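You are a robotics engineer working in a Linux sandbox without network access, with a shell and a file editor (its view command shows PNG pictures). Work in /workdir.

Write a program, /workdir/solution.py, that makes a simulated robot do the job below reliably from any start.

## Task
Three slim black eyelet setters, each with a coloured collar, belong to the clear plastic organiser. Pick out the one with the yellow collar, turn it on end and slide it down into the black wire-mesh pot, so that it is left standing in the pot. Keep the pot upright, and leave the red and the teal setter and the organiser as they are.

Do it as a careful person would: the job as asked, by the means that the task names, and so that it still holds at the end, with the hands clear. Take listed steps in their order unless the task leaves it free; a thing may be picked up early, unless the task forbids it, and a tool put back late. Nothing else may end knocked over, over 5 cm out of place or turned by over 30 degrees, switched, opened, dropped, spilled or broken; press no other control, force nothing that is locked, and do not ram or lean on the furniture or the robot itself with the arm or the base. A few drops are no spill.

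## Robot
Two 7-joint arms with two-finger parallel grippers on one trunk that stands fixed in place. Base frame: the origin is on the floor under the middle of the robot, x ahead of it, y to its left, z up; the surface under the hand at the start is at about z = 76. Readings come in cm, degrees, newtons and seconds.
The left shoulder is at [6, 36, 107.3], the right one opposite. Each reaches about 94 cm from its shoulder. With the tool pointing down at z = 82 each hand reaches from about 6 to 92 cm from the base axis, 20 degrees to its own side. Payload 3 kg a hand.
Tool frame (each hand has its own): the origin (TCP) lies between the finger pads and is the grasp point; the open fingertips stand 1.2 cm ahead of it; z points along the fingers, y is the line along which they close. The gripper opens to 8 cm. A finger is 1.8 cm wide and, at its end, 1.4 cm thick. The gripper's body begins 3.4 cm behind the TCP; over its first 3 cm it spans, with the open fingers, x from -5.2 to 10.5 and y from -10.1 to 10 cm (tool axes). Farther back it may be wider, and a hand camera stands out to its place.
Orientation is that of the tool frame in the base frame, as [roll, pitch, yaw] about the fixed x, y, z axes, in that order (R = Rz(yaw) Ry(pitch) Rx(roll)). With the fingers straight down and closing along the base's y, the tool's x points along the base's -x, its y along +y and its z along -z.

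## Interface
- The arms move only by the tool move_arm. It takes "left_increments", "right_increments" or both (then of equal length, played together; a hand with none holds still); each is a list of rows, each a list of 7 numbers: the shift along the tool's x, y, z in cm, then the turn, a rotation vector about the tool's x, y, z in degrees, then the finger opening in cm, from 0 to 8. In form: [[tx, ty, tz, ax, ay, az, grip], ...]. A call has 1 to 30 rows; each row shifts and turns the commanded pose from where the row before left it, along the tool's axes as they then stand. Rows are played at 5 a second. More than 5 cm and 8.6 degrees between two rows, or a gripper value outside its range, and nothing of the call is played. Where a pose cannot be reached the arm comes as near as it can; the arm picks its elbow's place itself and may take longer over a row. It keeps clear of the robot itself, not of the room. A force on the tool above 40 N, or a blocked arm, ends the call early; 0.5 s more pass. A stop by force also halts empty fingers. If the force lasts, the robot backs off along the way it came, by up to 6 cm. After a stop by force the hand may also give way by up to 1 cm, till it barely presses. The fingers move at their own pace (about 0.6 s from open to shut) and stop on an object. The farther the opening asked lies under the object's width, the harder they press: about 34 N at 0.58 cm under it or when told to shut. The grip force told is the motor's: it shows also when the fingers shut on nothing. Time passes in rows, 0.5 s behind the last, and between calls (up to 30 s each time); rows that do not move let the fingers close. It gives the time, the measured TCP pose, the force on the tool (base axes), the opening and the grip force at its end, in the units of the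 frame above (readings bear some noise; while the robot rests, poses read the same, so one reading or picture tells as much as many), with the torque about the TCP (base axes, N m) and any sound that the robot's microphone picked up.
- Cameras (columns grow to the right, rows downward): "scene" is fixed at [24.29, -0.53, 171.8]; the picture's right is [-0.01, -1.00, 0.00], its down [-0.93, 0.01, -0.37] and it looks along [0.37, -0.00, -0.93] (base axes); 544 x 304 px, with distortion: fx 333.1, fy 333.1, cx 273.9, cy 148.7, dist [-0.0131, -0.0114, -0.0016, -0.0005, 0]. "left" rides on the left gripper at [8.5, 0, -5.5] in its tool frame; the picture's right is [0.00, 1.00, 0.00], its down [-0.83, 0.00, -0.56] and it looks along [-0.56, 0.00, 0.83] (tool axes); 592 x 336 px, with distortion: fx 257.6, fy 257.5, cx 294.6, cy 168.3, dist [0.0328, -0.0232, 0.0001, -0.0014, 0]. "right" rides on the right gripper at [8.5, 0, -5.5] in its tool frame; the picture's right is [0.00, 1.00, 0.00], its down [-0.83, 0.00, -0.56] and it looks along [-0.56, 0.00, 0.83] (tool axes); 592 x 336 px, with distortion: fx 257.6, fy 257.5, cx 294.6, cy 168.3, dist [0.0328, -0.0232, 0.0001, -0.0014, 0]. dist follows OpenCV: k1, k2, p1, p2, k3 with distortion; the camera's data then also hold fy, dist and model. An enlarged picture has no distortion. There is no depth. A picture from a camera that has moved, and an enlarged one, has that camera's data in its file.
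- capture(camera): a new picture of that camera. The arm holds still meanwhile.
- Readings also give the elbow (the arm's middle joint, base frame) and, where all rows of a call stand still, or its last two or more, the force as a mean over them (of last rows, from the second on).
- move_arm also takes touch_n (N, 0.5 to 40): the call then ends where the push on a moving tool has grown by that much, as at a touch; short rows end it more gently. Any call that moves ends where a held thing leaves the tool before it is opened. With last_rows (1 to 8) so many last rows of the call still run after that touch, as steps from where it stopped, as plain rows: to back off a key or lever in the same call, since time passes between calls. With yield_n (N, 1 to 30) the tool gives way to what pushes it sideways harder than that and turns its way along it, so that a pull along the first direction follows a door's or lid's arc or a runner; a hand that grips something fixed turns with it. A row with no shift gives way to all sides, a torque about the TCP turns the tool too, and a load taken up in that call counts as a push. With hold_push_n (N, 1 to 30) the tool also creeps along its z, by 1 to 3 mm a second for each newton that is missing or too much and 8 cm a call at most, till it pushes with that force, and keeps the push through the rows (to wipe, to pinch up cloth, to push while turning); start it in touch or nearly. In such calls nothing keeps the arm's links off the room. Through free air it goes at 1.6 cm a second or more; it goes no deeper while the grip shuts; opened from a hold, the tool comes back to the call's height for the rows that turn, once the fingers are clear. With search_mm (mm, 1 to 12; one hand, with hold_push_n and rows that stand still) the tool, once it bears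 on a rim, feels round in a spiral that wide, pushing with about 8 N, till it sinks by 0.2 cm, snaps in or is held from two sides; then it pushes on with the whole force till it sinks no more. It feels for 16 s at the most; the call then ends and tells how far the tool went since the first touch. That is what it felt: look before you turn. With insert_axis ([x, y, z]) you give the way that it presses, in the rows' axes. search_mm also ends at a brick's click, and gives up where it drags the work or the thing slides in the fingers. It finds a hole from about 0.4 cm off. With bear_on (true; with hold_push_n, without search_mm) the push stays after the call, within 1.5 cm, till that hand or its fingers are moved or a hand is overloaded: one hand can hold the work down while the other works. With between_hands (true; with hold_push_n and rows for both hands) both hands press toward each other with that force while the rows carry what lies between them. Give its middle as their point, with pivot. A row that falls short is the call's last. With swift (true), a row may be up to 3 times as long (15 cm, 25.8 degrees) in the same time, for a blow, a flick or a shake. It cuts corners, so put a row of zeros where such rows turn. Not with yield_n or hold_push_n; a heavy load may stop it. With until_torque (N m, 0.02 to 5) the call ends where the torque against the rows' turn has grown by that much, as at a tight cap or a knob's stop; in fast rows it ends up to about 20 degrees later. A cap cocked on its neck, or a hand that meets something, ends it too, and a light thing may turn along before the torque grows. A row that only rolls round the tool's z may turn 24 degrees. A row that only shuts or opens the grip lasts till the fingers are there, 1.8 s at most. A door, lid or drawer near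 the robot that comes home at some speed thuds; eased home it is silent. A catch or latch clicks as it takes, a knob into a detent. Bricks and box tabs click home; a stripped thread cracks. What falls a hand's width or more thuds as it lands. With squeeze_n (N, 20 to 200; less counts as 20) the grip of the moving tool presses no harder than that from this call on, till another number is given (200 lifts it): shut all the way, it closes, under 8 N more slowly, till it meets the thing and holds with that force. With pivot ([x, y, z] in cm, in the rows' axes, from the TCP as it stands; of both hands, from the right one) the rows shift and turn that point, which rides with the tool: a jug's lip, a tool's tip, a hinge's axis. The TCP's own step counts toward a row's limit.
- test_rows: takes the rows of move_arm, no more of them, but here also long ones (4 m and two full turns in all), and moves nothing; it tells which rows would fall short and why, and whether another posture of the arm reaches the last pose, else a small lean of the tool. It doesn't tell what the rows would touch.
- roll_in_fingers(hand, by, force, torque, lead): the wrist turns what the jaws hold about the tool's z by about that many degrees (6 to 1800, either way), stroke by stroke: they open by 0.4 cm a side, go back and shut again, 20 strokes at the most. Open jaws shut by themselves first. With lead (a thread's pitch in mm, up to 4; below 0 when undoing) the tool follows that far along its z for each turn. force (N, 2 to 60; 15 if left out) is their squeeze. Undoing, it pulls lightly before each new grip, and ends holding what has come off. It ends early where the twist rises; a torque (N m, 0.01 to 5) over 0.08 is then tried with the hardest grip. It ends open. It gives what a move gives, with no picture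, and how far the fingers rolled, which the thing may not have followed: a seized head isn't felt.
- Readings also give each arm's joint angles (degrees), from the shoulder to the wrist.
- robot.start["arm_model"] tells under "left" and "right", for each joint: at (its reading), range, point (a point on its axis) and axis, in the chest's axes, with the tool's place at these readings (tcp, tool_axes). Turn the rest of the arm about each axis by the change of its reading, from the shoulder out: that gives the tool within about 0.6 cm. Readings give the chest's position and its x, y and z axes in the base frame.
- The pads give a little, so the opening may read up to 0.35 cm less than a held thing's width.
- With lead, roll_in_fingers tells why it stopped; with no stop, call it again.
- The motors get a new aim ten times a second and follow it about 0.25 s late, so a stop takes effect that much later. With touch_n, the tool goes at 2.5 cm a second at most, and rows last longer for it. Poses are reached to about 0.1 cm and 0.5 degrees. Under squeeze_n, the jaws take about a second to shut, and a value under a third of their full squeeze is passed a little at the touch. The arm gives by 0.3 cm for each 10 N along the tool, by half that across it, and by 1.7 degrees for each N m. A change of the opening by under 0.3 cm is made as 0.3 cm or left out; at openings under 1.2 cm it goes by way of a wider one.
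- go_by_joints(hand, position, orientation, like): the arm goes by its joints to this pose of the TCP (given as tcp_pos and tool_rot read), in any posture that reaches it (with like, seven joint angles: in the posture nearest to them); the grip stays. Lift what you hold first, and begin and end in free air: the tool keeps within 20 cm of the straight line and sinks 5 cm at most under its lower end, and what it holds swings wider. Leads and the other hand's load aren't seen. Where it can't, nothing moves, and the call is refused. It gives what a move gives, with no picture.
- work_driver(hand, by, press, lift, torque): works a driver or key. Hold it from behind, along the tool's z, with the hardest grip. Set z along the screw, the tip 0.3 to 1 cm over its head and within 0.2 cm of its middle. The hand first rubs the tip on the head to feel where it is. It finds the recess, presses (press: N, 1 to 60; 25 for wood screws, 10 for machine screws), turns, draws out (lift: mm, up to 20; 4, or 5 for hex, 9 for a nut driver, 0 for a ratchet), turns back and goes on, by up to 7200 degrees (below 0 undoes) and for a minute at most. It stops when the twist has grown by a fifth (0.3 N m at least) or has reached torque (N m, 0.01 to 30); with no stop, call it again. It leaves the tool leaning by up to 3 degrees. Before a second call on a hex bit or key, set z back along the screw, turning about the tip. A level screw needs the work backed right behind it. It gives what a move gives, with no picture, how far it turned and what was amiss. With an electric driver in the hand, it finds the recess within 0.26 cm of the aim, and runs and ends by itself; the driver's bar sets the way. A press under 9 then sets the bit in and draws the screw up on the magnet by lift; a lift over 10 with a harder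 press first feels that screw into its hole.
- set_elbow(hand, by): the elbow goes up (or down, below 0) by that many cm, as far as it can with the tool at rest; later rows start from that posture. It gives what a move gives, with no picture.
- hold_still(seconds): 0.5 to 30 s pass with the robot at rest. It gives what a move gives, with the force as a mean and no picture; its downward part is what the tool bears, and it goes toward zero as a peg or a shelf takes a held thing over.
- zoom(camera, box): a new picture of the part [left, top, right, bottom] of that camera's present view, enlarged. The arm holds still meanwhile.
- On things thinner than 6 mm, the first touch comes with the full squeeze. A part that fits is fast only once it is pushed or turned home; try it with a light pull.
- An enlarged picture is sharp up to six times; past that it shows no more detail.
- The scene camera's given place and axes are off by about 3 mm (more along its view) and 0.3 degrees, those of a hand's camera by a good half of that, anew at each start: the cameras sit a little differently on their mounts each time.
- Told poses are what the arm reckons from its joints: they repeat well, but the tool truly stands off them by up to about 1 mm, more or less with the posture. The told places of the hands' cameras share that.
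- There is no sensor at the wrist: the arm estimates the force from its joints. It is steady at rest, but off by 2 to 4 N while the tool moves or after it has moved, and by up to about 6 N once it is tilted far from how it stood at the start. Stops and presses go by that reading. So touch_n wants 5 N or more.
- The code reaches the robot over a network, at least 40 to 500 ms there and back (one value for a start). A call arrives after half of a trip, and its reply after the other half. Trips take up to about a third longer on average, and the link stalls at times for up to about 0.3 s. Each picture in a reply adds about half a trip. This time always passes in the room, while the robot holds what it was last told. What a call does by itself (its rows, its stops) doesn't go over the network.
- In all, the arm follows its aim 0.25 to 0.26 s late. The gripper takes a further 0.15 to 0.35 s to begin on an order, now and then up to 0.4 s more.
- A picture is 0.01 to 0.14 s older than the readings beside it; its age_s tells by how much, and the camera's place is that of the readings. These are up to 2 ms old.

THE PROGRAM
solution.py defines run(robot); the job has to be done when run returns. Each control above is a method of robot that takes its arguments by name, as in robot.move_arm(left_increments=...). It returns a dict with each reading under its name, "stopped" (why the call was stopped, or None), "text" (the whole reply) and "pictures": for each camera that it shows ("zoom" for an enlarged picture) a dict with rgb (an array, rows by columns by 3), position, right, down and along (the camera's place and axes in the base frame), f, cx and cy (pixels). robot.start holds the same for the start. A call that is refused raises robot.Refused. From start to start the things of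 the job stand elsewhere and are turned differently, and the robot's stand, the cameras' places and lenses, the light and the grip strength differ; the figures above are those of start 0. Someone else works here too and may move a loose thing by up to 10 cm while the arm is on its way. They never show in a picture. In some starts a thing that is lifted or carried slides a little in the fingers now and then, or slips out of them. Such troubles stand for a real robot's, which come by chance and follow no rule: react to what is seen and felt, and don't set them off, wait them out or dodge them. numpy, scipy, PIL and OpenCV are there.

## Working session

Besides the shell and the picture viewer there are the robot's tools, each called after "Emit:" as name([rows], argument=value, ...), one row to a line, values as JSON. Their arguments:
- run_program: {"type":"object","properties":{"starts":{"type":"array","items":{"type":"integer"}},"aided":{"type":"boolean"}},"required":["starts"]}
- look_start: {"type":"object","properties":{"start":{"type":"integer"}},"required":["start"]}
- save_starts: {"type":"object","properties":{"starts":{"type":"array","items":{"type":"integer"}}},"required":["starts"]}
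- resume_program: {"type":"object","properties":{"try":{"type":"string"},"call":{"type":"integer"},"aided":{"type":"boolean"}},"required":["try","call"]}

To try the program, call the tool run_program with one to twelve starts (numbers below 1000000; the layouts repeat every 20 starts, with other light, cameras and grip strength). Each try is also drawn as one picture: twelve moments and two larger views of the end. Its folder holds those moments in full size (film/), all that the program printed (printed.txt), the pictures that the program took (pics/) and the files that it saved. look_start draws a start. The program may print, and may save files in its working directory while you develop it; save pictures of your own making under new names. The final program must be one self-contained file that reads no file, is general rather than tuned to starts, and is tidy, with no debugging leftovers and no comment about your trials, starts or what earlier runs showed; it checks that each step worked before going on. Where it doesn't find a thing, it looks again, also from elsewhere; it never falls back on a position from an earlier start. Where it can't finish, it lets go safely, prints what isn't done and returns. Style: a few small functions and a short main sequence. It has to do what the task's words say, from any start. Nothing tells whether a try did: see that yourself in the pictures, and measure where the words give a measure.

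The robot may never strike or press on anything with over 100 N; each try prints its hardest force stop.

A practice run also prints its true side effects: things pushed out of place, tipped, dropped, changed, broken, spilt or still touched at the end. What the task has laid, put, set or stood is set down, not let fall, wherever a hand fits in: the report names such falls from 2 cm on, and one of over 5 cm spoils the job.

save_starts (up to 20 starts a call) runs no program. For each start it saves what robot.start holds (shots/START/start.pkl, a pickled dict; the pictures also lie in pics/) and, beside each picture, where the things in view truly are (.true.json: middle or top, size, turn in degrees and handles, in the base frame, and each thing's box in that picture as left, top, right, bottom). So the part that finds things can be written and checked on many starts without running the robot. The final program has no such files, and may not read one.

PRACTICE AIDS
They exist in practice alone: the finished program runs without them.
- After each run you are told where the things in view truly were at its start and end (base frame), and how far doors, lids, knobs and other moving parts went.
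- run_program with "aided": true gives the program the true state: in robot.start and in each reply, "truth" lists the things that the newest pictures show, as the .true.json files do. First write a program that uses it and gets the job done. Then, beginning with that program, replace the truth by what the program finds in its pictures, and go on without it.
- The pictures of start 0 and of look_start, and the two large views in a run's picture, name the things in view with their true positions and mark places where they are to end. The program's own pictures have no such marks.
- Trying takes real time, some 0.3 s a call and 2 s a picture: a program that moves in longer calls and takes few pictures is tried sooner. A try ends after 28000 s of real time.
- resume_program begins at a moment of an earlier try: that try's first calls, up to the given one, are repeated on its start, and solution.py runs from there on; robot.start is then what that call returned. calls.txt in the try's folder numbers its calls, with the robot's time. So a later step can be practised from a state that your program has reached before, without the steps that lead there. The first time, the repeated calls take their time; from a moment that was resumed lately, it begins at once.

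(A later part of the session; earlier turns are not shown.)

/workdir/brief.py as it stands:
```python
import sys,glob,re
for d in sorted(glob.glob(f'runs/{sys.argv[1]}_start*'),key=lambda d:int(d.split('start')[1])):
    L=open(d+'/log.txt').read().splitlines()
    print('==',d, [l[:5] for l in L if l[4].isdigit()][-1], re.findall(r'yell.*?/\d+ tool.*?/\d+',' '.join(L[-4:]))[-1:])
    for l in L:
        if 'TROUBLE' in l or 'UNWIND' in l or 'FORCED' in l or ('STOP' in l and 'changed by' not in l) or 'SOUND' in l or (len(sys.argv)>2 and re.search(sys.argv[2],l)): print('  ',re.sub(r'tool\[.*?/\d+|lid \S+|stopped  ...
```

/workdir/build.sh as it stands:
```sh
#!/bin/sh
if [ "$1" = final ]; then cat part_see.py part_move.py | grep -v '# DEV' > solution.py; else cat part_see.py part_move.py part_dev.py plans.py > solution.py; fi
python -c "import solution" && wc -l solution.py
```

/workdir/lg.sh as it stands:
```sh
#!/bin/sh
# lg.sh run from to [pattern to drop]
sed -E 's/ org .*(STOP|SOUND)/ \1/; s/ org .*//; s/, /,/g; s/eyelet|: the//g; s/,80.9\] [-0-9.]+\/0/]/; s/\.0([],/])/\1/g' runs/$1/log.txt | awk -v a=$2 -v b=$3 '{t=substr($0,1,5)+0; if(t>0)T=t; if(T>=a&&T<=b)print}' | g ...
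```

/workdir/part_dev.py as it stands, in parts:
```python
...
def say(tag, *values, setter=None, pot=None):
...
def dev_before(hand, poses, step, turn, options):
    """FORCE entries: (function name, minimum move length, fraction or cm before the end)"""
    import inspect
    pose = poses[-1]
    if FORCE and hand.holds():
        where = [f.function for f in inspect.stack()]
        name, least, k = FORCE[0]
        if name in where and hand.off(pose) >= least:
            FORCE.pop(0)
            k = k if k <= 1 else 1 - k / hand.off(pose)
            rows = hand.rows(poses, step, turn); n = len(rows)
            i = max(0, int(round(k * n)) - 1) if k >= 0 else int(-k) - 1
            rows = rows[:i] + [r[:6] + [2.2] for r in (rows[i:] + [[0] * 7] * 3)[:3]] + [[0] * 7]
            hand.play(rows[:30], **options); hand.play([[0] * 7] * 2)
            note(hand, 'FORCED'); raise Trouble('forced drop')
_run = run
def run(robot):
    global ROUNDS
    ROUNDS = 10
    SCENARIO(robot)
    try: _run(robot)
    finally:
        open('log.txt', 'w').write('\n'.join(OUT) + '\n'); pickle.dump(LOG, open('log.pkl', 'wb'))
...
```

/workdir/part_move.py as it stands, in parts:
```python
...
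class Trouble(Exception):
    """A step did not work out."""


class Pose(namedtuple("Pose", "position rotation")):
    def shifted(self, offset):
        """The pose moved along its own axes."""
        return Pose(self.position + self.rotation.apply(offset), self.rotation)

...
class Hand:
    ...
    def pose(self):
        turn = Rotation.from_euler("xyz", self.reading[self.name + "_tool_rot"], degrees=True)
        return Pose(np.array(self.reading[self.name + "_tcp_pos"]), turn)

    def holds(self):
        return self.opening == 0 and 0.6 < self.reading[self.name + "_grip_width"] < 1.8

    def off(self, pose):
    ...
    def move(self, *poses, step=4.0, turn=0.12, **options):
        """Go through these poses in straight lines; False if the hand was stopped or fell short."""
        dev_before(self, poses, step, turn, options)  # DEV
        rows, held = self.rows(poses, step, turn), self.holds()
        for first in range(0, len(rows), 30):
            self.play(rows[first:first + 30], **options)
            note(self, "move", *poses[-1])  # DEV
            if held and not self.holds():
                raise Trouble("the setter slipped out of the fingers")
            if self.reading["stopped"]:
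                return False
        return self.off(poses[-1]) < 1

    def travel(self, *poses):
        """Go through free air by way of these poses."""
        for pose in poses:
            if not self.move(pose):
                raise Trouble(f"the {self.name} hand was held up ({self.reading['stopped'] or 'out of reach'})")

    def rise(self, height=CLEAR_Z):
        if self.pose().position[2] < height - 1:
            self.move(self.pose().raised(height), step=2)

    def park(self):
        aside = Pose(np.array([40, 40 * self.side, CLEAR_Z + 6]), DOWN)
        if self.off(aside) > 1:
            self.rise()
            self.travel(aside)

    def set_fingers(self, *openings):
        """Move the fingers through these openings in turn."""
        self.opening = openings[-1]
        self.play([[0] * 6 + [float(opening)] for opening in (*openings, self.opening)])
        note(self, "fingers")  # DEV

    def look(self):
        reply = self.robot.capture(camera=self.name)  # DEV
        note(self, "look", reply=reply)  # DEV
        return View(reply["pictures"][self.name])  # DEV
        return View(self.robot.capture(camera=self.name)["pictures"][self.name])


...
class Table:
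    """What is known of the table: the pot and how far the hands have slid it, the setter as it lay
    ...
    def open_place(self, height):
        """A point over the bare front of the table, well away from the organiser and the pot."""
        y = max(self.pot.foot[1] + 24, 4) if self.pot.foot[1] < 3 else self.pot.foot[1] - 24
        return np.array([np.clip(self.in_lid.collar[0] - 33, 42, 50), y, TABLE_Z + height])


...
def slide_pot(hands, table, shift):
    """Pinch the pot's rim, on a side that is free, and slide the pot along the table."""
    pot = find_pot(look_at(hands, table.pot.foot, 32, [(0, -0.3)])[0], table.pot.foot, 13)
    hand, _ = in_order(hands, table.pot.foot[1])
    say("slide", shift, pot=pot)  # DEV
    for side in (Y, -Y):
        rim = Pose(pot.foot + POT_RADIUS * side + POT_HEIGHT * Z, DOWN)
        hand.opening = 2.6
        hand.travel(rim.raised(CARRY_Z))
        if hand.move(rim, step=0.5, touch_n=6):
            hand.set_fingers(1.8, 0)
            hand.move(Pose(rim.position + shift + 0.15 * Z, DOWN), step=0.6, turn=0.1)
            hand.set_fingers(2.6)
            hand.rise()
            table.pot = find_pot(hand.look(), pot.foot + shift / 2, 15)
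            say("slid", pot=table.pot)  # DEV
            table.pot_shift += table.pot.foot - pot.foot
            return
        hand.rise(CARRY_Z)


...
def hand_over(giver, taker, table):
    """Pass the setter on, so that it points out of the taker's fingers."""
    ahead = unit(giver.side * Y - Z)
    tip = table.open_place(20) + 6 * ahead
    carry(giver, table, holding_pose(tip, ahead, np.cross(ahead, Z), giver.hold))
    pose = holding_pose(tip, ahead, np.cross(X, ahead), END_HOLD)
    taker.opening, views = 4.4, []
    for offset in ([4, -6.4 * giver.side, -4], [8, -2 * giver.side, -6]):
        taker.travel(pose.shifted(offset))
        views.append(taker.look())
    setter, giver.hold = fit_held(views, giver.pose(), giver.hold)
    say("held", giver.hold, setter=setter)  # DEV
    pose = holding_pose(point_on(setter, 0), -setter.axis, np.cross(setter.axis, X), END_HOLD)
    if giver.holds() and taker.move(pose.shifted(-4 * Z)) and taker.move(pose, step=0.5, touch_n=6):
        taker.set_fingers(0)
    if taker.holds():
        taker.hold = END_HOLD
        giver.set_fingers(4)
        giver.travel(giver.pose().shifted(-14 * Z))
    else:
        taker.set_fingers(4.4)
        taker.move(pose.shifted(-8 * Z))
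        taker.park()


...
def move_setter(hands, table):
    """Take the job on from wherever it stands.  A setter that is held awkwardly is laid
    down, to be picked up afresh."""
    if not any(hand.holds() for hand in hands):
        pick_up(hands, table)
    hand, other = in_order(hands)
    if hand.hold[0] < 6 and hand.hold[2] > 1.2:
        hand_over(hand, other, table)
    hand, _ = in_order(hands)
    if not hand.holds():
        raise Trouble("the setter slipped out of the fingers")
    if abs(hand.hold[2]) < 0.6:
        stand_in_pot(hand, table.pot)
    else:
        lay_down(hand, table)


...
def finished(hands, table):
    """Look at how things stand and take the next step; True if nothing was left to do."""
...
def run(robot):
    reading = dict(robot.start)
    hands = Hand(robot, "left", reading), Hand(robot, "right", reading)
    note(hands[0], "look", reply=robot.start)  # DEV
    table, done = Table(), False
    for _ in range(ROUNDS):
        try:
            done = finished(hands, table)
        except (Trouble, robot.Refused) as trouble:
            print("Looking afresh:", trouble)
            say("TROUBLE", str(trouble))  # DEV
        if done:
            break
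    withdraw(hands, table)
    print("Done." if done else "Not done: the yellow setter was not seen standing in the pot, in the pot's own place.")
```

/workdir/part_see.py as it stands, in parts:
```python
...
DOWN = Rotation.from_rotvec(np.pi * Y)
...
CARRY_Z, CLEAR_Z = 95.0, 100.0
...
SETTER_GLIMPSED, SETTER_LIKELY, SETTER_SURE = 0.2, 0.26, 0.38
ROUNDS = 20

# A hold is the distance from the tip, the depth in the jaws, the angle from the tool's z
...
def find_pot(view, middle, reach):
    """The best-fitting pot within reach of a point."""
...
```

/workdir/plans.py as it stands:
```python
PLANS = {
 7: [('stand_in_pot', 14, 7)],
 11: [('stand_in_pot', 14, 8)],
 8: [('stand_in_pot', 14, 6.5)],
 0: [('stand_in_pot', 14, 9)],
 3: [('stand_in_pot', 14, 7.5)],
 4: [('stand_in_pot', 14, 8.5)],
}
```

```bash
cd /workdir && cp part_move.py part_move_c.py && cp part_see.py part_see_c.py && python - <<'E'
s=open('part_move.py').read()
def rep(a,b):
    global s
    assert s.count(a)==1,(a,s.count(a))
    s=s.replace(a,b)
rep('''    """A step did not work out."""
''','''    """A step did not work out."""


class Slip(Trouble):
    """The setter has left the fingers."""
''')
rep('''    def holds(self):
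        return self.opening == 0 and 0.6 < self.reading[self.name + "_grip_width"] < 1.8
''','''    def holds(self, least=0.6, most=1.8):
        """Whether the fingers are shut on the setter, or on a thing of some other thickness."""
        return self.opening == 0 and least < self.reading[self.name + "_grip_width"] < most
''')
rep('''            if held and not self.holds():
                raise Trouble("the setter slipped out of the fingers")''','''            if held and not self.holds():
                raise Slip("the setter slipped out of the fingers")''')
rep('''            hand.set_fingers(1.8, 0)
            hand.move(Pose(rim.position + shift + 0.15 * Z, DOWN), step=0.6, turn=0.1)
            hand.set_fingers(2.6)
            hand.rise()
            table.pot = find_pot(hand.look(), pot.foot + shift / 2, 15)
            say("slid", pot=table.pot)  # DEV
            table.pot_shift += table.pot.foot - pot.foot
            return
        hand.rise(CARRY_Z)
''','''            hand.set_fingers(1.8, 0)
        pinched = hand.holds(0.15, 0.6)
        if pinched:
            hand.move(Pose(rim.position + shift + 0.15 * Z, DOWN), step=0.6, turn=0.1)
            table.pot_shift += (hand.pose().position - rim.position) * (X + Y)
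        hand.set_fingers(2.6)
        hand.rise()
        if pinched:
            return
''')
rep('''        giver.travel(giver.pose().shifted(-14 * Z))
''','''        giver.travel(giver.pose().shifted(-14 * Z))
        giver.park()
''')
rep('''    """Take the job on from wherever it stands.  A setter that is held awkwardly is laid
    down, to be picked up afresh."""''','''    """Take the job on from wherever it stands.  A setter that is held awkwardly, or by the
    wrong hand, is laid down to be picked up afresh."""''')
rep('''    if hand.hold[0] < 6 and hand.hold[2] > 1.2:
        hand_over(hand, other, table)''','''    if hand.hold[0] < 6 and hand.hold[2] > 1.2 and other.side * table.pot.foot[1] > -12:
        hand_over(hand, other, table)''')
rep('''    if not hand.holds():
        raise Trouble("the setter slipped out of the fingers")''','''    if not hand.holds():
        raise Slip("the setter slipped out of the fingers")''')
rep('''    table, done = Table(), False
    for _ in range(ROUNDS):
        try:
            done = finished(hands, table)
        except (Trouble, robot.Refused) as trouble:
            print("Looking afresh:", trouble)
            say("TROUBLE", str(trouble))  # DEV
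        if done:
            break
''','''    table, done, setbacks = Table(), False, 0
    for _ in range(MOST_ROUNDS):
        try:
            done = finished(hands, table)
        except (Trouble, robot.Refused) as trouble:
            print("Looking afresh:", trouble)
            say("TROUBLE", str(trouble))  # DEV
            setbacks += not isinstance(trouble, Slip)
        if done or setbacks > MOST_SETBACKS:
            break
''')
open('part_move.py','w').write(s)
s=open('part_see.py').read()
rep('ROUNDS = 20\n','MOST_ROUNDS, MOST_SETBACKS = 40, 12\n')
open('part_see.py','w').write(s)
s=open('part_dev.py').read()
rep('''    global ROUNDS
    ROUNDS = 10
''','''    global MOST_ROUNDS, MOST_SETBACKS
    MOST_ROUNDS, MOST_SETBACKS = 24, 7
''')
rep("raise Trouble('forced drop')","raise Slip('forced drop')")
open('part_dev.py','w').write(s)
s=open('plans.py').read()
s=s[:s.index('PLANS = {')]+"""PLANS = {
 8: [('stand_in_pot', 14, 6.5)],
 7: [('stand_in_pot', 14, 6)],
 11: [('stand_in_pot', 14, 6.5)],
 12: [('stand_in_pot', 14, 6.5)],
 17: [('stand_in_pot', 14, 7)],
 16: [('stand_in_pot', 14, 6)],
}
"""
open('plans.py','w').write(s)
E
./build.sh; grep -h 'pot?' runs/00[67]_start*/log.txt | awk '{print $3,$4}' | sort -u | head -40
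```

```text
784 solution.py
[38.1, -3.4]
[38.3, -3.5]
[38.3, -3.6]
[38.6, 2.3]
[39.0, -10.0]
[41.0, -17.3]
[42.1, -23.2]
[42.9, -3.2]
[43.2, -13.5]
[43.3, -13.5]
[44.2, -21.1]
[44.2, -21.2]
[46.1, -12.3]
[46.2, -18.2]
[48.8, -20.5]
[50.6, -5.2]
[50.9, -13.2]
[52.3, -15.7]
[52.7, -1.3]
[54.1, -27.6]
[54.1, -27.7]
[54.1, -27.8]
[57.4, -12.7]
[57.5, -12.7]
[57.5, -12.8]
```

```bash
cd /workdir && python - <<'E'
s=open('part_move.py').read()
a='''        y = max(self.pot.foot[1] + 24, 4) if self.pot.foot[1] < 3 else self.pot.foot[1] - 24
'''
b='''        y = self.pot.foot[1]
        y = max(y + 24, 4) if y < 3 else min(y - 24, -14)
'''
assert a in s
open('part_move.py','w').write(s.replace(a,b))
E
./build.sh
```

```text
785 solution.py
```

Emit:
run_program(starts=[8,7,11,12,17,16], aided=true)

```text
start 8: the program ran to its end; ended at 266 s after 170 calls; force stops 0; side effects: none; picture: runs/018_start8/film.png
truly, at the start (base frame, cm): yellow eyelet setter middle [81.5, 1.2, 84.0], turned -90.0 degrees; tool pot middle [43.1, -13.8, 80.9], turned 76.0 degrees; torn envelope middle [64.7, 16.0, 78.2], turned -90.0 degrees; gem jar lid middle [62.9, 10.3, 78.2], turned -90.0 degrees; purple gem jar middle [64.2, 10.3, 78.2], turned -90.0 degrees; green button middle [64.9, 18.2, 77.4], turned -70.0 degrees; maroon button middle [66.0, 18.2, 77.4], turned -70.0 degrees; topaz gem jar middle [66.2, 10.3, 78.2], turned -90.0 degrees; black button middle [67.1, 18.2, 77.3], turned -70.0 degrees; brad box middle [64.9, 16.2, 76.7], turned -90.0 degrees; amber gem jar middle [68.2, 10.3, 78.2], turned -90.0 degrees; setting mat middle [68.0, -28.5, 76.1], turned -88.0 degrees; red eyelet setter middle [82.4, 15.9, 84.2], turned -90.0 degrees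; teal setter grip middle [80.5, 11.5, 83.3], slid to -0.0 (shut 0.0, open 4.0); mauve gem jar middle [70.2, 10.3, 78.2], turned -90.0 degrees; teal eyelet setter middle [84.3, 12.4, 85.8], turned 99.0 degrees
truly, at the end (base frame, cm): yellow eyelet setter middle [44.9, -13.9, 81.0], turned 60.0 degrees; tool pot middle [43.1, -13.8, 80.9], turned 76.0 degrees; yellow setter grip middle [45.9, -13.8, 85.4], slid to -0.0 (shut 0.0, open 4.0); eyelet dish middle [70.0, -48.0, 77.2], turned -90.0 degrees; setting mat middle [68.0, -28.5, 76.1], turned -88.0 degrees; torn envelope middle [64.7, 16.0, 78.2], turned -90.0 degrees
truly, parts that move: teal setter grip slides from 0 (shut) to 40 (open) mm: -0 at the start, -0 to -0 on the way, -0 at the end; press lever turns from -48 (shut) to 1 (open) degrees: -48 at the start, -48 to -48 on the way, -48 at the end; yellow setter grip slides from 0 (shut) to 40 (open) mm: -0 at the start, -0 to 0.2 on the way, -0 at the end; organiser lid turns from 0 (shut) to 144 (open) degrees: 144.1 at the start, 144.1 to 144.4 on the way, 144.4 at the end; red setter grip slides from 0 (shut) to 40 (open) mm: -0 at the start, -0 to -0 on the way, -0 at the end
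Looking afresh: forced drop
Done.

start 7: the program ran to its end; ended at 258 s after 159 calls; force stops 0; side effects: none; picture: runs/018_start7/film.png
truly, at the start (base frame, cm): yellow eyelet setter middle [81.5, 1.2, 84.0], turned -90.0 degrees; tool pot middle [49.5, -12.0, 80.9], turned 61.0 degrees; torn envelope middle [64.7, 16.0, 78.2], turned -90.0 degrees; gem jar lid middle [62.9, 10.3, 78.2], turned -90.0 degrees; green button middle [64.9, 18.2, 77.4], turned -70.0 degrees; maroon button middle [66.0, 18.2, 77.4], turned -70.0 degrees; purple gem jar middle [64.2, 10.3, 78.2], turned -90.0 degrees; black button middle [67.1, 18.2, 77.3], turned -70.0 degrees; brad box middle [64.9, 16.2, 76.7], turned -90.0 degrees; topaz gem jar middle [66.2, 10.3, 78.2], turned -90.0 degrees; amber gem jar middle [68.2, 10.3, 78.2], turned -90.0 degrees; mauve gem jar middle [70.2, 10.3, 78.2], turned -90.0 degrees; letter charm middle [63.3, 6.6, 76.3], turned -90.0 degrees; seed bead bag middle [73.4, 16.2, 78.8], turned -90.0 degrees; rose gem jar middle [72.2, 10.3, 78.2], turned -90.0 degrees; leaf charm packet middle [72.5, 16.1, 76.8], turned -90.0 degrees
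truly, at the end (base frame, cm): yellow eyelet setter middle [51.3, -12.1, 81.0], turned 60.0 degrees; tool pot middle [49.5, -12.1, 80.9], turned 61.0 degrees; yellow setter grip middle [52.3, -12.0, 85.4], slid to -0.0 (shut 0.0, open 4.0); press lever middle [75.1, 54.0, 90.2], turned to -48.0 degrees (shut -48.0, open 1.0); eyelet dish middle [70.0, -48.0, 77.2], turned -90.0 degrees; setting mat middle [68.0, -28.5, 76.1], turned -88.0 degrees; torn envelope middle [64.7, 16.0, 78.2], turned -90.0 degrees
truly, parts that move: press lever turns from -48 (shut) to 1 (open) degrees: -48 at the start, -48 to -48 on the way, -48 at the end; yellow setter grip slides from 0 (shut) to 40 (open) mm: -0 at the start, -0 to 0.2 on the way, -0 at the end; organiser lid turns from 0 (shut) to 144 (open) degrees: 144.1 at the start, 144.1 to 144.2 on the way, 144.2 at the end; teal setter grip slides from 0 (shut) to 40 (open) mm: -0 at the start, -0 to -0 on the way, -0 at the end; red setter grip slides from 0 (shut) to 40 (open) mm: -0 at the start, -0 to -0 on the way, -0 at the end
Looking afresh: forced drop
Done.

start 11: the program ran to its end; ended at 344 s after 184 calls; force stops 0; side effects: none; picture: runs/018_start11/film.png
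truly, at the start (base frame, cm): yellow eyelet setter middle [76.5, 1.2, 84.0], turned -90.0 degrees; tool pot middle [48.7, -14.6, 80.9], turned -18.0 degrees; torn envelope middle [59.7, 16.0, 78.2], turned -90.0 degrees; green button middle [59.9, 18.2, 77.4], turned -70.0 degrees; maroon button middle [61.0, 18.1, 77.4], turned -70.0 degrees; black button middle [62.1, 18.1, 77.3], turned -70.0 degrees; red eyelet setter middle [77.4, 15.8, 84.2], turned -90.0 degrees; red setter grip middle [81.0, 15.9, 86.8], slid to -0.0 (shut 0.0, open 4.0); gem jar lid middle [57.9, 10.3, 78.2], turned -90.0 degrees; brad box middle [59.9, 16.2, 76.7], turned -90.0 degrees; purple gem jar middle [59.2, 10.3, 78.2], turned -90.0 degrees; teal setter grip middle [75.5, 11.5, 83.3], slid to -0.0 (shut 0.0, open 4.0); topaz gem jar middle [61.2, 10.3, 78.2], turned -90.0 degrees; teal eyelet setter middle [79.3, 12.3, 85.8], turned 99.0 degrees; amber gem jar middle [63.2, 10.3, 78.2], turned -90.0 degrees; seed bead bag middle [68.4, 16.2, 78.8], turned -90.0 degrees
truly, at the end (base frame, cm): yellow eyelet setter middle [50.6, -13.9, 81.0], turned -61.0 degrees; tool pot middle [48.6, -14.0, 80.9], turned -15.0 degrees; yellow setter grip middle [51.5, -14.0, 85.4], slid to -0.0 (shut 0.0, open 4.0); eyelet dish middle [65.0, -48.0, 77.2], turned -90.0 degrees; setting mat middle [63.0, -28.5, 76.1], turned -89.0 degrees; torn envelope middle [59.7, 16.0, 78.2], turned -90.0 degrees; brad box middle [59.9, 16.2, 76.7], turned -90.0 degrees; embossing press middle [67.7, 54.0, 79.2], turned -90.0 degrees; gem jar lid middle [57.9, 10.3, 78.2], turned -90.0 degrees
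truly, parts that move: red setter grip slides from 0 (shut) to 40 (open) mm: -0 at the start, -0 to -0 on the way, -0 at the end; teal setter grip slides from 0 (shut) to 40 (open) mm: -0 at the start, -0 to -0 on the way, -0 at the end; press lever turns from -48 (shut) to 1 (open) degrees: -48 at the start, -48 to -48 on the way, -48 at the end; yellow setter grip slides from 0 (shut) to 40 (open) mm: -0 at the start, -0 to 0.2 on the way, -0 at the end; organiser lid turns from 0 (shut) to 144 (open) degrees: 144.1 at the start, 144.1 to 144.5 on the way, 144.5 at the end
Looking afresh: forced drop
Looking afresh: the fingers could not get at the setter
Done.

start 12: the program ran to its end; ended at 277 s after 184 calls; force stops 0; side effects: none; picture: runs/018_start12/film.png
truly, at the start (base frame, cm): yellow eyelet setter middle [76.5, 6.2, 84.0], turned -90.0 degrees; tool pot middle [38.9, -10.2, 80.9], turned -95.0 degrees; red setter grip middle [81.0, 20.9, 86.8], slid to -0.0 (shut 0.0, open 4.0); teal eyelet setter middle [79.3, 17.4, 85.8], turned 99.0 degrees; red eyelet setter middle [77.4, 20.9, 84.2], turned -90.0 degrees; teal setter grip middle [75.5, 16.5, 83.3], slid to -0.0 (shut 0.0, open 4.0); organiser lid middle [80.1, 9.9, 85.4], turned to 144.1 degrees (shut 0.0, open 144.0); yellow setter grip middle [80.2, 6.3, 86.5], slid to -0.0 (shut 0.0, open 4.0); seed bead bag middle [68.4, 21.2, 78.8], turned -90.0 degrees; torn envelope middle [59.7, 21.0, 78.2], turned -90.0 degrees; setting mat middle [63.0, -23.5, 76.1], turned -88.0 degrees; mauve gem jar middle [65.2, 15.3, 78.2], turned -90.0 degrees; amber gem jar middle [63.2, 15.3, 78.2], turned -90.0 degrees; rose gem jar middle [67.2, 15.3, 78.2], turned -90.0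 degrees; topaz gem jar middle [61.2, 15.3, 78.2], turned -90.0 degrees; maroon button middle [61.0, 23.2, 77.4], turned -70.0 degrees
truly, at the end (base frame, cm): yellow eyelet setter middle [40.5, -10.3, 80.9], turned -148.0 degrees; tool pot middle [39.0, -10.2, 80.9], turned -95.0 degrees; yellow setter grip middle [41.7, -10.5, 85.3], slid to -0.0 (shut 0.0, open 4.0); eyelet dish middle [65.0, -43.0, 77.2], turned -90.0 degrees; press lever middle [70.1, 59.0, 90.2], turned to -48.0 degrees (shut -48.0, open 1.0); torn envelope middle [59.7, 21.0, 78.2], turned -90.0 degrees; brad box middle [59.9, 21.2, 76.7], turned -90.0 degrees; setting mat middle [63.0, -23.5, 76.1], turned -88.0 degrees; gem jar lid middle [57.9, 15.3, 78.2], turned -90.0 degrees; purple gem jar middle [59.2, 15.3, 78.2], turned -90.0 degrees; topaz gem jar middle [61.2, 15.3, 78.2], turned -90.0 degrees; amber gem jar middle [63.2, 15.3, 78.2], turned -90.0 degrees; seed bead bag middle [68.4, 21.2, 78.8], turned -90.0 degrees; leaf charm packet middle [67.5, 21.1, 76.8], turned -90.0 degrees; letter charm middle [58.3, 11.6, 76.3], turned -90.0 degrees; embossing press middle [67.7, 59.0, 79.2], turned -90.0 degrees
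truly, parts that move: red setter grip slides from 0 (shut) to 40 (open) mm: -0 at the start, -0 to -0 on the way, -0 at the end; teal setter grip slides from 0 (shut) to 40 (open) mm: -0 at the start, -0 to -0 on the way, -0 at the end; organiser lid turns from 0 (shut) to 144 (open) degrees: 144.1 at the start, 144.1 to 144.5 on the way, 144.5 at the end; yellow setter grip slides from 0 (shut) to 40 (open) mm: -0 at the start, -0 to 0.1 on the way, -0 at the end; press lever turns from -48 (shut) to 1 (open) degrees: -48 at the start, -48 to -48 on the way, -48 at the end; resin lamp start key slides from 0 (shut) to 2 (open) mm: -0 at the start, -0 to -0 on the way, -0 at the end
Looking afresh: forced drop
Done.

start 17: the program ran to its end; ended at 306 s after 203 calls; force stops 0; side effects: none; picture: runs/018_start17/film.png
truly, at the start (base frame, cm): yellow eyelet setter middle [81.5, 6.2, 84.0], turned -90.0 degrees; tool pot middle [52.7, -15.5, 80.9], turned -29.0 degrees; gem jar lid middle [62.9, 15.3, 78.2], turned -90.0 degrees; torn envelope middle [64.7, 21.0, 78.2], turned -90.0 degrees; purple gem jar middle [64.2, 15.3, 78.2], turned -90.0 degrees; topaz gem jar middle [66.2, 15.3, 78.2], turned -90.0 degrees; green button middle [64.9, 23.2, 77.4], turned -70.0 degrees; maroon button middle [66.0, 23.2, 77.4], turned -70.0 degrees; brad box middle [64.9, 21.2, 76.7], turned -90.0 degrees; amber gem jar middle [68.2, 15.3, 78.2], turned -90.0 degrees; letter charm middle [63.3, 11.6, 76.3], turned -90.0 degrees; mauve gem jar middle [70.2, 15.3, 78.2], turned -90.0 degrees; ribbon slide middle [65.7, 9.8, 76.3], turned -90.0 degrees; bead organiser middle [70.1, 10.0, 78.7], turned -90.0 degrees; rose gem jar middle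 [72.2, 15.3, 78.2], turned -90.0 degrees; gold star snap box middle [65.7, 4.5, 77.3], turned -91.0 degrees
truly, at the end (base frame, cm): yellow eyelet setter middle [53.4, -16.2, 80.4], turned 79.0 degrees; tool pot middle [52.8, -15.3, 80.9], turned -28.0 degrees; yellow setter grip middle [51.0, -15.6, 84.2], slid to -0.0 (shut 0.0, open 4.0); torn envelope middle [64.7, 21.0, 78.2], turned -90.0 degrees; eyelet dish middle [70.0, -43.0, 77.2], turned -90.0 degrees; brad box middle [64.9, 21.2, 76.7], turned -90.0 degrees; press lever middle [75.1, 59.0, 90.2], turned to -48.0 degrees (shut -48.0, open 1.0); gem jar lid middle [62.9, 15.3, 78.2], turned -90.0 degrees; setting mat middle [68.0, -23.5, 76.1], turned -88.0 degrees; purple gem jar middle [64.2, 15.3, 78.2], turned -90.0 degrees
truly, parts that move: press lever turns from -48 (shut) to 1 (open) degrees: -48 at the start, -48 to -48 on the way, -48 at the end; yellow setter grip slides from 0 (shut) to 40 (open) mm: -0 at the start, -0 to 0.2 on the way, -0 at the end; organiser lid turns from 0 (shut) to 144 (open) degrees: 144.1 at the start, 144.1 to 144.4 on the way, 144.4 at the end; teal setter grip slides from 0 (shut) to 40 (open) mm: -0 at the start, -0 to -0 on the way, -0 at the end; red setter grip slides from 0 (shut) to 40 (open) mm: -0 at the start, -0 to -0 on the way, -0 at the end
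Looking afresh: forced drop
Looking afresh: the fingers could not get at the setter
Looking afresh: the setter slipped out of the fingers
Looking afresh: the setter slipped out of the fingers
Done.

start 16: the program ran to its end; ended at 849 s after 562 calls; force stops 0; side effects: none; picture: runs/018_start16/film.png
truly, at the start (base frame, cm): yellow eyelet setter middle [81.5, 6.2, 84.0], turned -90.0 degrees; tool pot middle [41.3, -17.5, 80.9], turned 50.0 degrees; gem jar lid middle [62.9, 15.3, 78.2], turned -90.0 degrees; purple gem jar middle [64.2, 15.3, 78.2], turned -90.0 degrees; topaz gem jar middle [66.2, 15.3, 78.2], turned -90.0 degrees; torn envelope middle [64.7, 21.0, 78.2], turned -90.0 degrees; teal setter grip middle [80.5, 16.5, 83.3], slid to -0.0 (shut 0.0, open 4.0); amber gem jar middle [68.2, 15.3, 78.2], turned -90.0 degrees; teal eyelet setter middle [84.3, 17.4, 85.8], turned 99.0 degrees; mauve gem jar middle [70.2, 15.3, 78.2], turned -90.0 degrees; red eyelet setter middle [82.4, 20.9, 84.2], turned -90.0 degrees; green button middle [64.9, 23.2, 77.4], turned -70.0 degrees; maroon button middle [66.0, 23.2, 77.4], turned -70.0 degrees; red setter grip middle [86.0, 20.9, 86.8], slid to -0.0 (shut 0.0, open 4.0); letter charm middle [63.3, 11.6, 76.3], turned -90.0 degrees; brad box middle [64.9, 21.2, 76.7], turned -90.0 degrees
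truly, at the end (base frame, cm): yellow eyelet setter middle [42.8, -17.6, 80.9], turned -19.0 degrees; tool pot middle [41.3, -17.6, 80.9], turned 51.0 degrees; yellow setter grip middle [44.0, -17.7, 85.3], slid to -0.0 (shut 0.0, open 4.0); torn envelope middle [64.7, 21.0, 78.2], turned -90.0 degrees; eyelet dish middle [70.0, -43.0, 77.2], turned -90.0 degrees; brad box middle [64.9, 21.2, 76.7], turned -90.0 degrees; gem jar lid middle [62.9, 15.3, 78.2], turned -90.0 degrees; setting mat middle [68.0, -23.5, 76.1], turned -88.0 degrees; purple gem jar middle [64.2, 15.3, 78.2], turned -90.0 degrees
truly, parts that move: teal setter grip slides from 0 (shut) to 40 (open) mm: -0 at the start, -0 to -0 on the way, -0 at the end; red setter grip slides from 0 (shut) to 40 (open) mm: -0 at the start, -0 to -0 on the way, -0 at the end; press lever turns from -48 (shut) to 1 (open) degrees: -48 at the start, -48 to -48 on the way, -48 at the end; yellow setter grip slides from 0 (shut) to 40 (open) mm: -0 at the start, -0 to -0 on the way, -0 at the end; organiser lid turns from 0 (shut) to 144 (open) degrees: 144.1 at the start, 144.1 to 144.3 on the way, 144.3 at the end
Looking afresh: the setter slipped out of the fingers
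Looking afresh: forced drop
Looking afresh: the setter slipped out of the fingers
Looking afresh: the setter is no longer where it was
Looking afresh: the setter slipped out of the fingers
Looking afresh: the setter slipped out of the fingers
Looking afresh: the setter slipped out of the fingers
Looking afresh: the setter slipped out of the fingers
Looking afresh: the setter slipped out of the fingers
Done.
```

```bash
cd /workdir && python brief.py 018 'slid|grasp|clear'; ./lg.sh 018_start17 170 310 'look|pot\?|setter\?' | tail -45
```

```text
== runs/018_start7 257.6 ['yell[51.3, -12.1, 81.0] 60.0/13 tool[49.5, -12.1, 80.9] 61.0/0']
   clear 71
   grasp [5.0, 0.0, 0.0, 1.0]
   72.4 r FORCED [50.9, -12.0, 100.5] w 0.0 yell[54.6, -1.4, 76.7] 134.0/90  org [70.0, 5.0]-90.0
   TROUBLE forced drop
   clear 1
   grasp [7.0, 0.3, -0.15, -1.0]
   clear 96
   grasp [5.0, 0.0, 0.0, 1.0]
== runs/018_start8 266.0 ['yell[44.9, -13.9, 81.0] 60.0/13 tool[43.1, -13.8, 80.9] 76.0/0']
   clear 69
   grasp [5.0, 0.0, 0.0, 1.0]
   68.3 r FORCED [44.7, -13.9, 100.3] w 0.0 yell[49.2, -7.4, 76.7] 104.0/90  org [70.0, 5.0]-90.0
   TROUBLE forced drop
   clear 4
   grasp [7.0, 0.65, 0.0, 1.0]
   clear 96
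   grasp [5.0, 0.0, 0.0, 1.0]
== runs/018_start11 343.6 ['yell[50.6, -13.9, 81.0] -61.0/12 tool[48.6, -14.0, 80.9] -15.0/0']
   clear 57
   grasp [5.0, 0.0, 0.0, 1.0]
   84.9 r FORCED [50.0, -14.6, 100.4] w 0.0 yell[49.6, -5.1, 76.7] -119.0/90  org [65.0, 5.0]-90.0
   TROUBLE forced drop
   clear 0
   slide [0.0, -11.0, 0.0] pot [48.6, -14.6] score 0.87 ERR 0.17
   TROUBLE the fingers could not get at the setter
   clear 15
   grasp [5.0, 0.0, -0.3, 1.0]
   slide [-0.01, 11.01, -0.0] pot [48.6, -25.2] score 0.69 ERR 0.28
== runs/018_start12 276.5 ['yell[40.5, -10.3, 80.9] -148.0/16 tool[39.0, -10.2, 80.9] -95.0/0']
   clear 68
   grasp [5.0, 0.0, 0.0, 1.0]
   67.9 r FORCED [40.7, -10.0, 100.3] w 0.0 yell[45.5, -10.4, 76.7] -135.0/90  org [65.0, 10.1]-90.0
   TROUBLE forced drop
   clear 8
   grasp [11.1, 0.0, 0.0, -1.0]
   clear 96
   grasp [5.0, 0.0, 0.0, 1.0]
== runs/018_start16 849.1 ['yell[42.8, -17.6, 80.9] -19.0/16 tool[41.3, -17.6, 80.9] 51.0/0']
   clear 64
   grasp [5.0, 0.0, 0.0, 1.0]
   45.1 l move [54.1, 7.7, 94.2] err 8.14 0.6 w 0.0 yell[55.2, 11.0, 78.4] -52.0/63  org [70.0, 10.0]-90.0 STOP row 11 (left hand): the held th
   TROUBLE the setter slipped out of the fingers
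   clear 34
   grasp [5.0, 0.0, 0.0, 1.0]
   115.9 r FORCED [42.5, -17.4, 100.4] w 0.0 yell[49.1, -16.6, 76.7] 72.0/90  org [70.0, 10.0]-90.0
   TROUBLE forced drop
   clear 24
   grasp [7.0, 0.0, 0.0, -1.0]
   174.0 r move [51.3, -17.2, 93.3] err 1.70 0.2 w 0.0 yell[51.5, -16.0, 76.7] -107.0/90  org [70.0, 10.0]-90.0 STOP row 7 (right hand): the he
   TROUBLE the setter slipped out of the fingers
   clear 39
   grasp [5.0, 0.0, 0.0, -1.0]
   grasp [11.1, 0.0, 0.0, 1.0]
   TROUBLE the setter is no longer where it was
   clear 9
   grasp [11.1, 0.0, -0.3, 1.0]
   311.6 r move [55.9, -15.5, 82.4] err 0.05 0.1 w 0.0 yell[51.1, -11.1, 76.7] -138.0/90  org [70.0, 10.0]-90.0 STOP row 3 (right hand): the he
   TROUBLE the setter slipped out of the fingers
   clear 9
   grasp [11.1, 0.3, 0.0, 1.0]
   grasp [11.1, 0.0, -0.3, 1.0]
   clear 96
   grasp [5.0, 0.0, 0.0, 1.0]
   487.3 l move [46.1, 5.3, 91.6] err 3.40 0.2 w 0.0 yell[46.3, 2.8, 76.7] 4.0/90  org [70.0, 10.0]-90.0 STOP row 6 (left hand): the held thing
   TROUBLE the setter slipped out of the fingers
   clear 95
   grasp [5.0, 0.0, 0.0, 1.0]
   574.5 l move [46.1, 7.6, 95.8] err 0.15 6.2 w 0.0 yell[43.6, 4.4, 76.7] 17.0/90  org [70.0, 10.0]-90.0 STOP row 28 (left hand): the held thi
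   TROUBLE the setter slipped out of the fingers
   clear 93
   grasp [5.0, 0.0, 0.0, 1.0]
   643.7 l move [43.6, 4.0, 88.8] err 6.23 0.1 w 0.0 yell[43.2, 5.3, 76.7] 16.0/90  org [70.0, 10.0]-90.0 STOP row 4 (left hand): the held thin
   TROUBLE the setter slipped out of the fingers
   clear 94
   grasp [5.0, 0.0, 0.0, 1.0]
   719.6 l move [43.2, 5.0, 82.4] err 0.04 0.1 w 0.0 yell[43.2, 5.2, 76.7] 15.0/90  org [70.0, 10.0]-90.0 STOP row 3 (left hand): the held thin
   TROUBLE the setter slipped out of the fingers
   clear 93
   grasp [5.0, 0.0, -0.15, 1.0]
== runs/018_start17 306.2 ['yell[53.4, -16.2, 80.4] 79.0/33 tool[52.8, -15.3, 80.9] -28.0/0']
   clear 63
   grasp [5.0, 0.0, 0.0, 1.0]
   66.1 r FORCED [54.1, -15.6, 100.2] w 0.0 yell[57.6, -6.2, 76.7] -93.0/90  org [70.0, 10.0]-90.0
   TROUBLE forced drop
   clear 0
   slide [-9.53, -5.5, 0.0] pot [52.7, -15.7] score 0.67 ERR 0.08
   TROUBLE the fingers could not get at the setter
   clear 25
   grasp [5.0, 0.0, 0.3, 1.0]
   165.1 r move [52.7, -2.5, 94.8] err 8.47 52.5 w 0.0 yell[52.0, 0.5, 76.7] 120.0/90  org [70.0, 10.0]-90.0 STOP row 7 (right hand): the held 
   TROUBLE the setter slipped out of the fingers
   clear 43
   grasp [5.0, 0.0, -0.15, 1.0]
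   263.5 r move [44.7, -20.9, 92.3] err 2.52 0.7 w 0.0 yell[46.3, -21.0, 81.2] -113.0/3  org [70.0, 10.0]-90.0 STOP row 17 (right hand): the he
   TROUBLE the setter slipped out of the fingers
   slide [9.44, 5.32, -0.0] pot [43.4, -20.9] score 0.83 ERR 0.12
225.0 l move [51.5,2.1,81.2] err 0.14 0.4 w 2.37 yell[51.7,1.1,76.7] -60/90 tool[43.2,-20.8]
229.0 l move [51.8,1.7,77.6] err 0.25 0.3 w 2.37 yell[51.7,1.1,76.7] -60/90 tool[43.2,-20.8] STOP stopped in row 16 (left hand) force on the tool changed by as much as was ask
230.6 l fingers [51.8,1.7,77.6] w 0.91 yell[51.5,1.3,76.7] -58/90 tool[43.2,-20.8]
231.9 l move [51.8,1.7,82.3] err 0.07 0.1 w 0.91 yell[51.5,1.4,81.4] -57/90 tool[43.2,-20.8]
233.9 l move [51.8,1.8,95] err 0.07 0.1 w 0.91 yell[51.5,1.4,94.1] -57/90 tool[43.2,-20.8]
238.2 l move [46.3,5.2,95.8] err 0.05 0.3 w 0.91 yell[46.3,4.8,94.9] -118/45 tool[43.2,-20.8]
240.6 r move [42.3,-7,97.9] err 0.08 0.5 w 4.4 yell[46.3,4.8,94.9] -118/45 tool[43.2,-20.8]
241.9 r move [38.2,-5.4,102.5] err 0.13 0.5 w 4.4 yell[46.3,4.8,94.8] -119/45 tool[43.2,-20.8]
      held [4.8,1.09,1.57,-0.24] mid [46.1,4.5,94.9] ax [0,-0.71,0.7] score 1.75 ERR ax 0.31 lat 0.26
244.4 r move [46,-3,102.4] err 0.10 0.3 w 4.4 yell[46.3,4.8,94.9] -119/45 tool[43.2,-20.8]
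246.9 r move [46.1,-0.2,99.6] err 0.09 0.3 w 4.4 yell[46.3,4.8,94.9] -119/45 tool[43.2,-20.8]
248.3 r fingers [46.1,-0.2,99.6] w 1.33 yell[46.3,4.8,94.9] -122/47 tool[43.2,-20.8]
249.7 l fingers [46.3,5.2,95.8] w 4.0 yell[46.3,4.8,94.8] -122/46 tool[43.2,-20.8]
251.0 l move [46.2,15.1,105.6] err 0.13 0.1 w 4.0 yell[46.3,4.8,94.8] -122/46 tool[43.2,-20.8]
254.6 l move [40.2,40,106.1] err 0.24 0.4 w 4.0 yell[46.3,4.8,94.8] -122/46 tool[43.2,-20.8]
256.6 r move [46.1,-0.2,101.6] err 0.03 0.5 w 1.32 yell[46.3,0,94.7] -114/1 tool[43.2,-20.8]
259.2 r move [44.6,-20.9,100.4] err 0.20 0.4 w 1.32 yell[44.1,-20.8,93.5] -113/5 tool[43.2,-20.8]
      held [11.48,0.04,0.01,-0.02] mid [43.9,-21,93.6] ax [0.11,0,0.99] score 1.23 ERR ax 0.06 lat 0.33
      over  pot [43.2,-20.9] score 0.68 ERR 0.10
263.5 r move [44.7,-20.9,92.3] err 2.52 0.7 w 0.0 yell[46.3,-21,81.2] -113/3 tool[43.4,-20.8] STOP stopped in row 17 (right hand) held thing left the tool; the commanded pose 
      TROUBLE the setter slipped out of the fingers
264.9 r move [44.7,-21,100] err 0.07 0.1 w 0.0 yell[46.4,-20.8,81.2] -113/1 tool[43.4,-20.8]
266.8 r move [27.2,-28.9,106.2] err 0.04 0.1 w 7.97 yell[46.4,-20.8,81.2] -113/1 tool[43.4,-20.8]
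269.0 r move [27.3,-13,106.2] err 0.11 0.0 w 7.97 yell[46.4,-20.8,81.2] -113/1 tool[43.4,-20.8]
271.6 r move [40.3,-17.1,98.9] err 0.08 0.4 w 7.97 yell[46.4,-20.8,81.2] -113/1 tool[43.4,-20.8]
272.5 r move [40.3,-21,98.9] err 0.06 0.6 w 7.97 yell[46.4,-20.8,81.2] -113/1 tool[43.4,-20.8]
273.6 r move [40.3,-25.1,98.9] err 0.09 0.2 w 7.97 yell[46.4,-20.8,81.2] -113/1 tool[43.4,-20.8]
      verify [[2.76,-0.08,1.24]] [[1,1,1]] pot [43.4,-21] score 0.82 ERR 0.21
275.5 r move [40.3,-25,99.9] err 0.17 0.2 w 7.97 yell[46.4,-20.8,81.2] -113/1 tool[43.4,-20.8]
276.5 r move [40.3,-21.1,98.9] err 0.05 0.3 w 7.97 yell[46.4,-20.8,81.2] -113/1 tool[43.4,-20.8]
      slide [9.44,5.32,-0] pot [43.4,-20.9] score 0.83 ERR 0.12
278.5 r move [43.4,-17,95.1] err 0.07 0.4 w 2.65 yell[46.4,-20.8,81.2] -113/1 tool[43.4,-20.8]
282.9 r move [43.4,-17,85.8] err 0.07 0.4 w 2.65 yell[46.4,-20.8,81.2] -113/1 tool[43.4,-20.8]
284.6 r fingers [43.4,-17,85.8] w 0.5 yell[45.7,-19.6,80.9] -97/16 tool[43.5,-20.6]
289.0 r move [52.8,-11.7,85.9] err 0.06 0.3 w 0.5 yell[55.1,-14.3,81.1] -97/16 tool[52.8,-15.3,81] -28/1
290.4 r fingers [52.9,-11.6,85.9] w 2.6 yell[55.1,-14.3,80.9] -93/16 tool[52.8,-15.3]
292.6 r move [52.8,-11.6,100] err 0.07 0.1 w 2.6 yell[53.4,-16.2,80.4] 79/33 tool[52.8,-15.3]
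294.7 r move [27.5,-28.9,106.1] err 0.12 0.4 w 7.99 yell[53.4,-16.2,80.4] 79/33 tool[52.8,-15.3]
297.1 r move [27.6,-13.1,106.2] err 0.10 0.6 w 7.99 yell[53.4,-16.2,80.4] 79/33 tool[52.8,-15.3]
300.6 r move [49.5,-11.2,99] err 0.27 0.0 w 7.99 yell[53.4,-16.2,80.4] 79/33 tool[52.8,-15.3]
302.4 r move [49.6,-15.5,98.8] err 0.15 0.1 w 7.99 yell[53.4,-16.2,80.4] 79/33 tool[52.8,-15.3]
303.4 r move [49.5,-19.4,98.9] err 0.04 0.4 w 7.99 yell[53.4,-16.2,80.4] 79/33 tool[52.8,-15.3]
      verify [[3.02,-1.78,0.83]] [[0.55,0.75,0.93]] pot [52.8,-15.3] score 0.72 ERR 0.06
304.5 r move [49.5,-19.5,100] err 0.05 0.0 w 7.99 yell[53.4,-16.2,80.4] 79/33 tool[52.8,-15.3]
306.2 r move [40,-40,106] err 0.09 0.2 w 7.99 yell[53.4,-16.2,80.4] 79/33 tool[52.8,-15.3]
```

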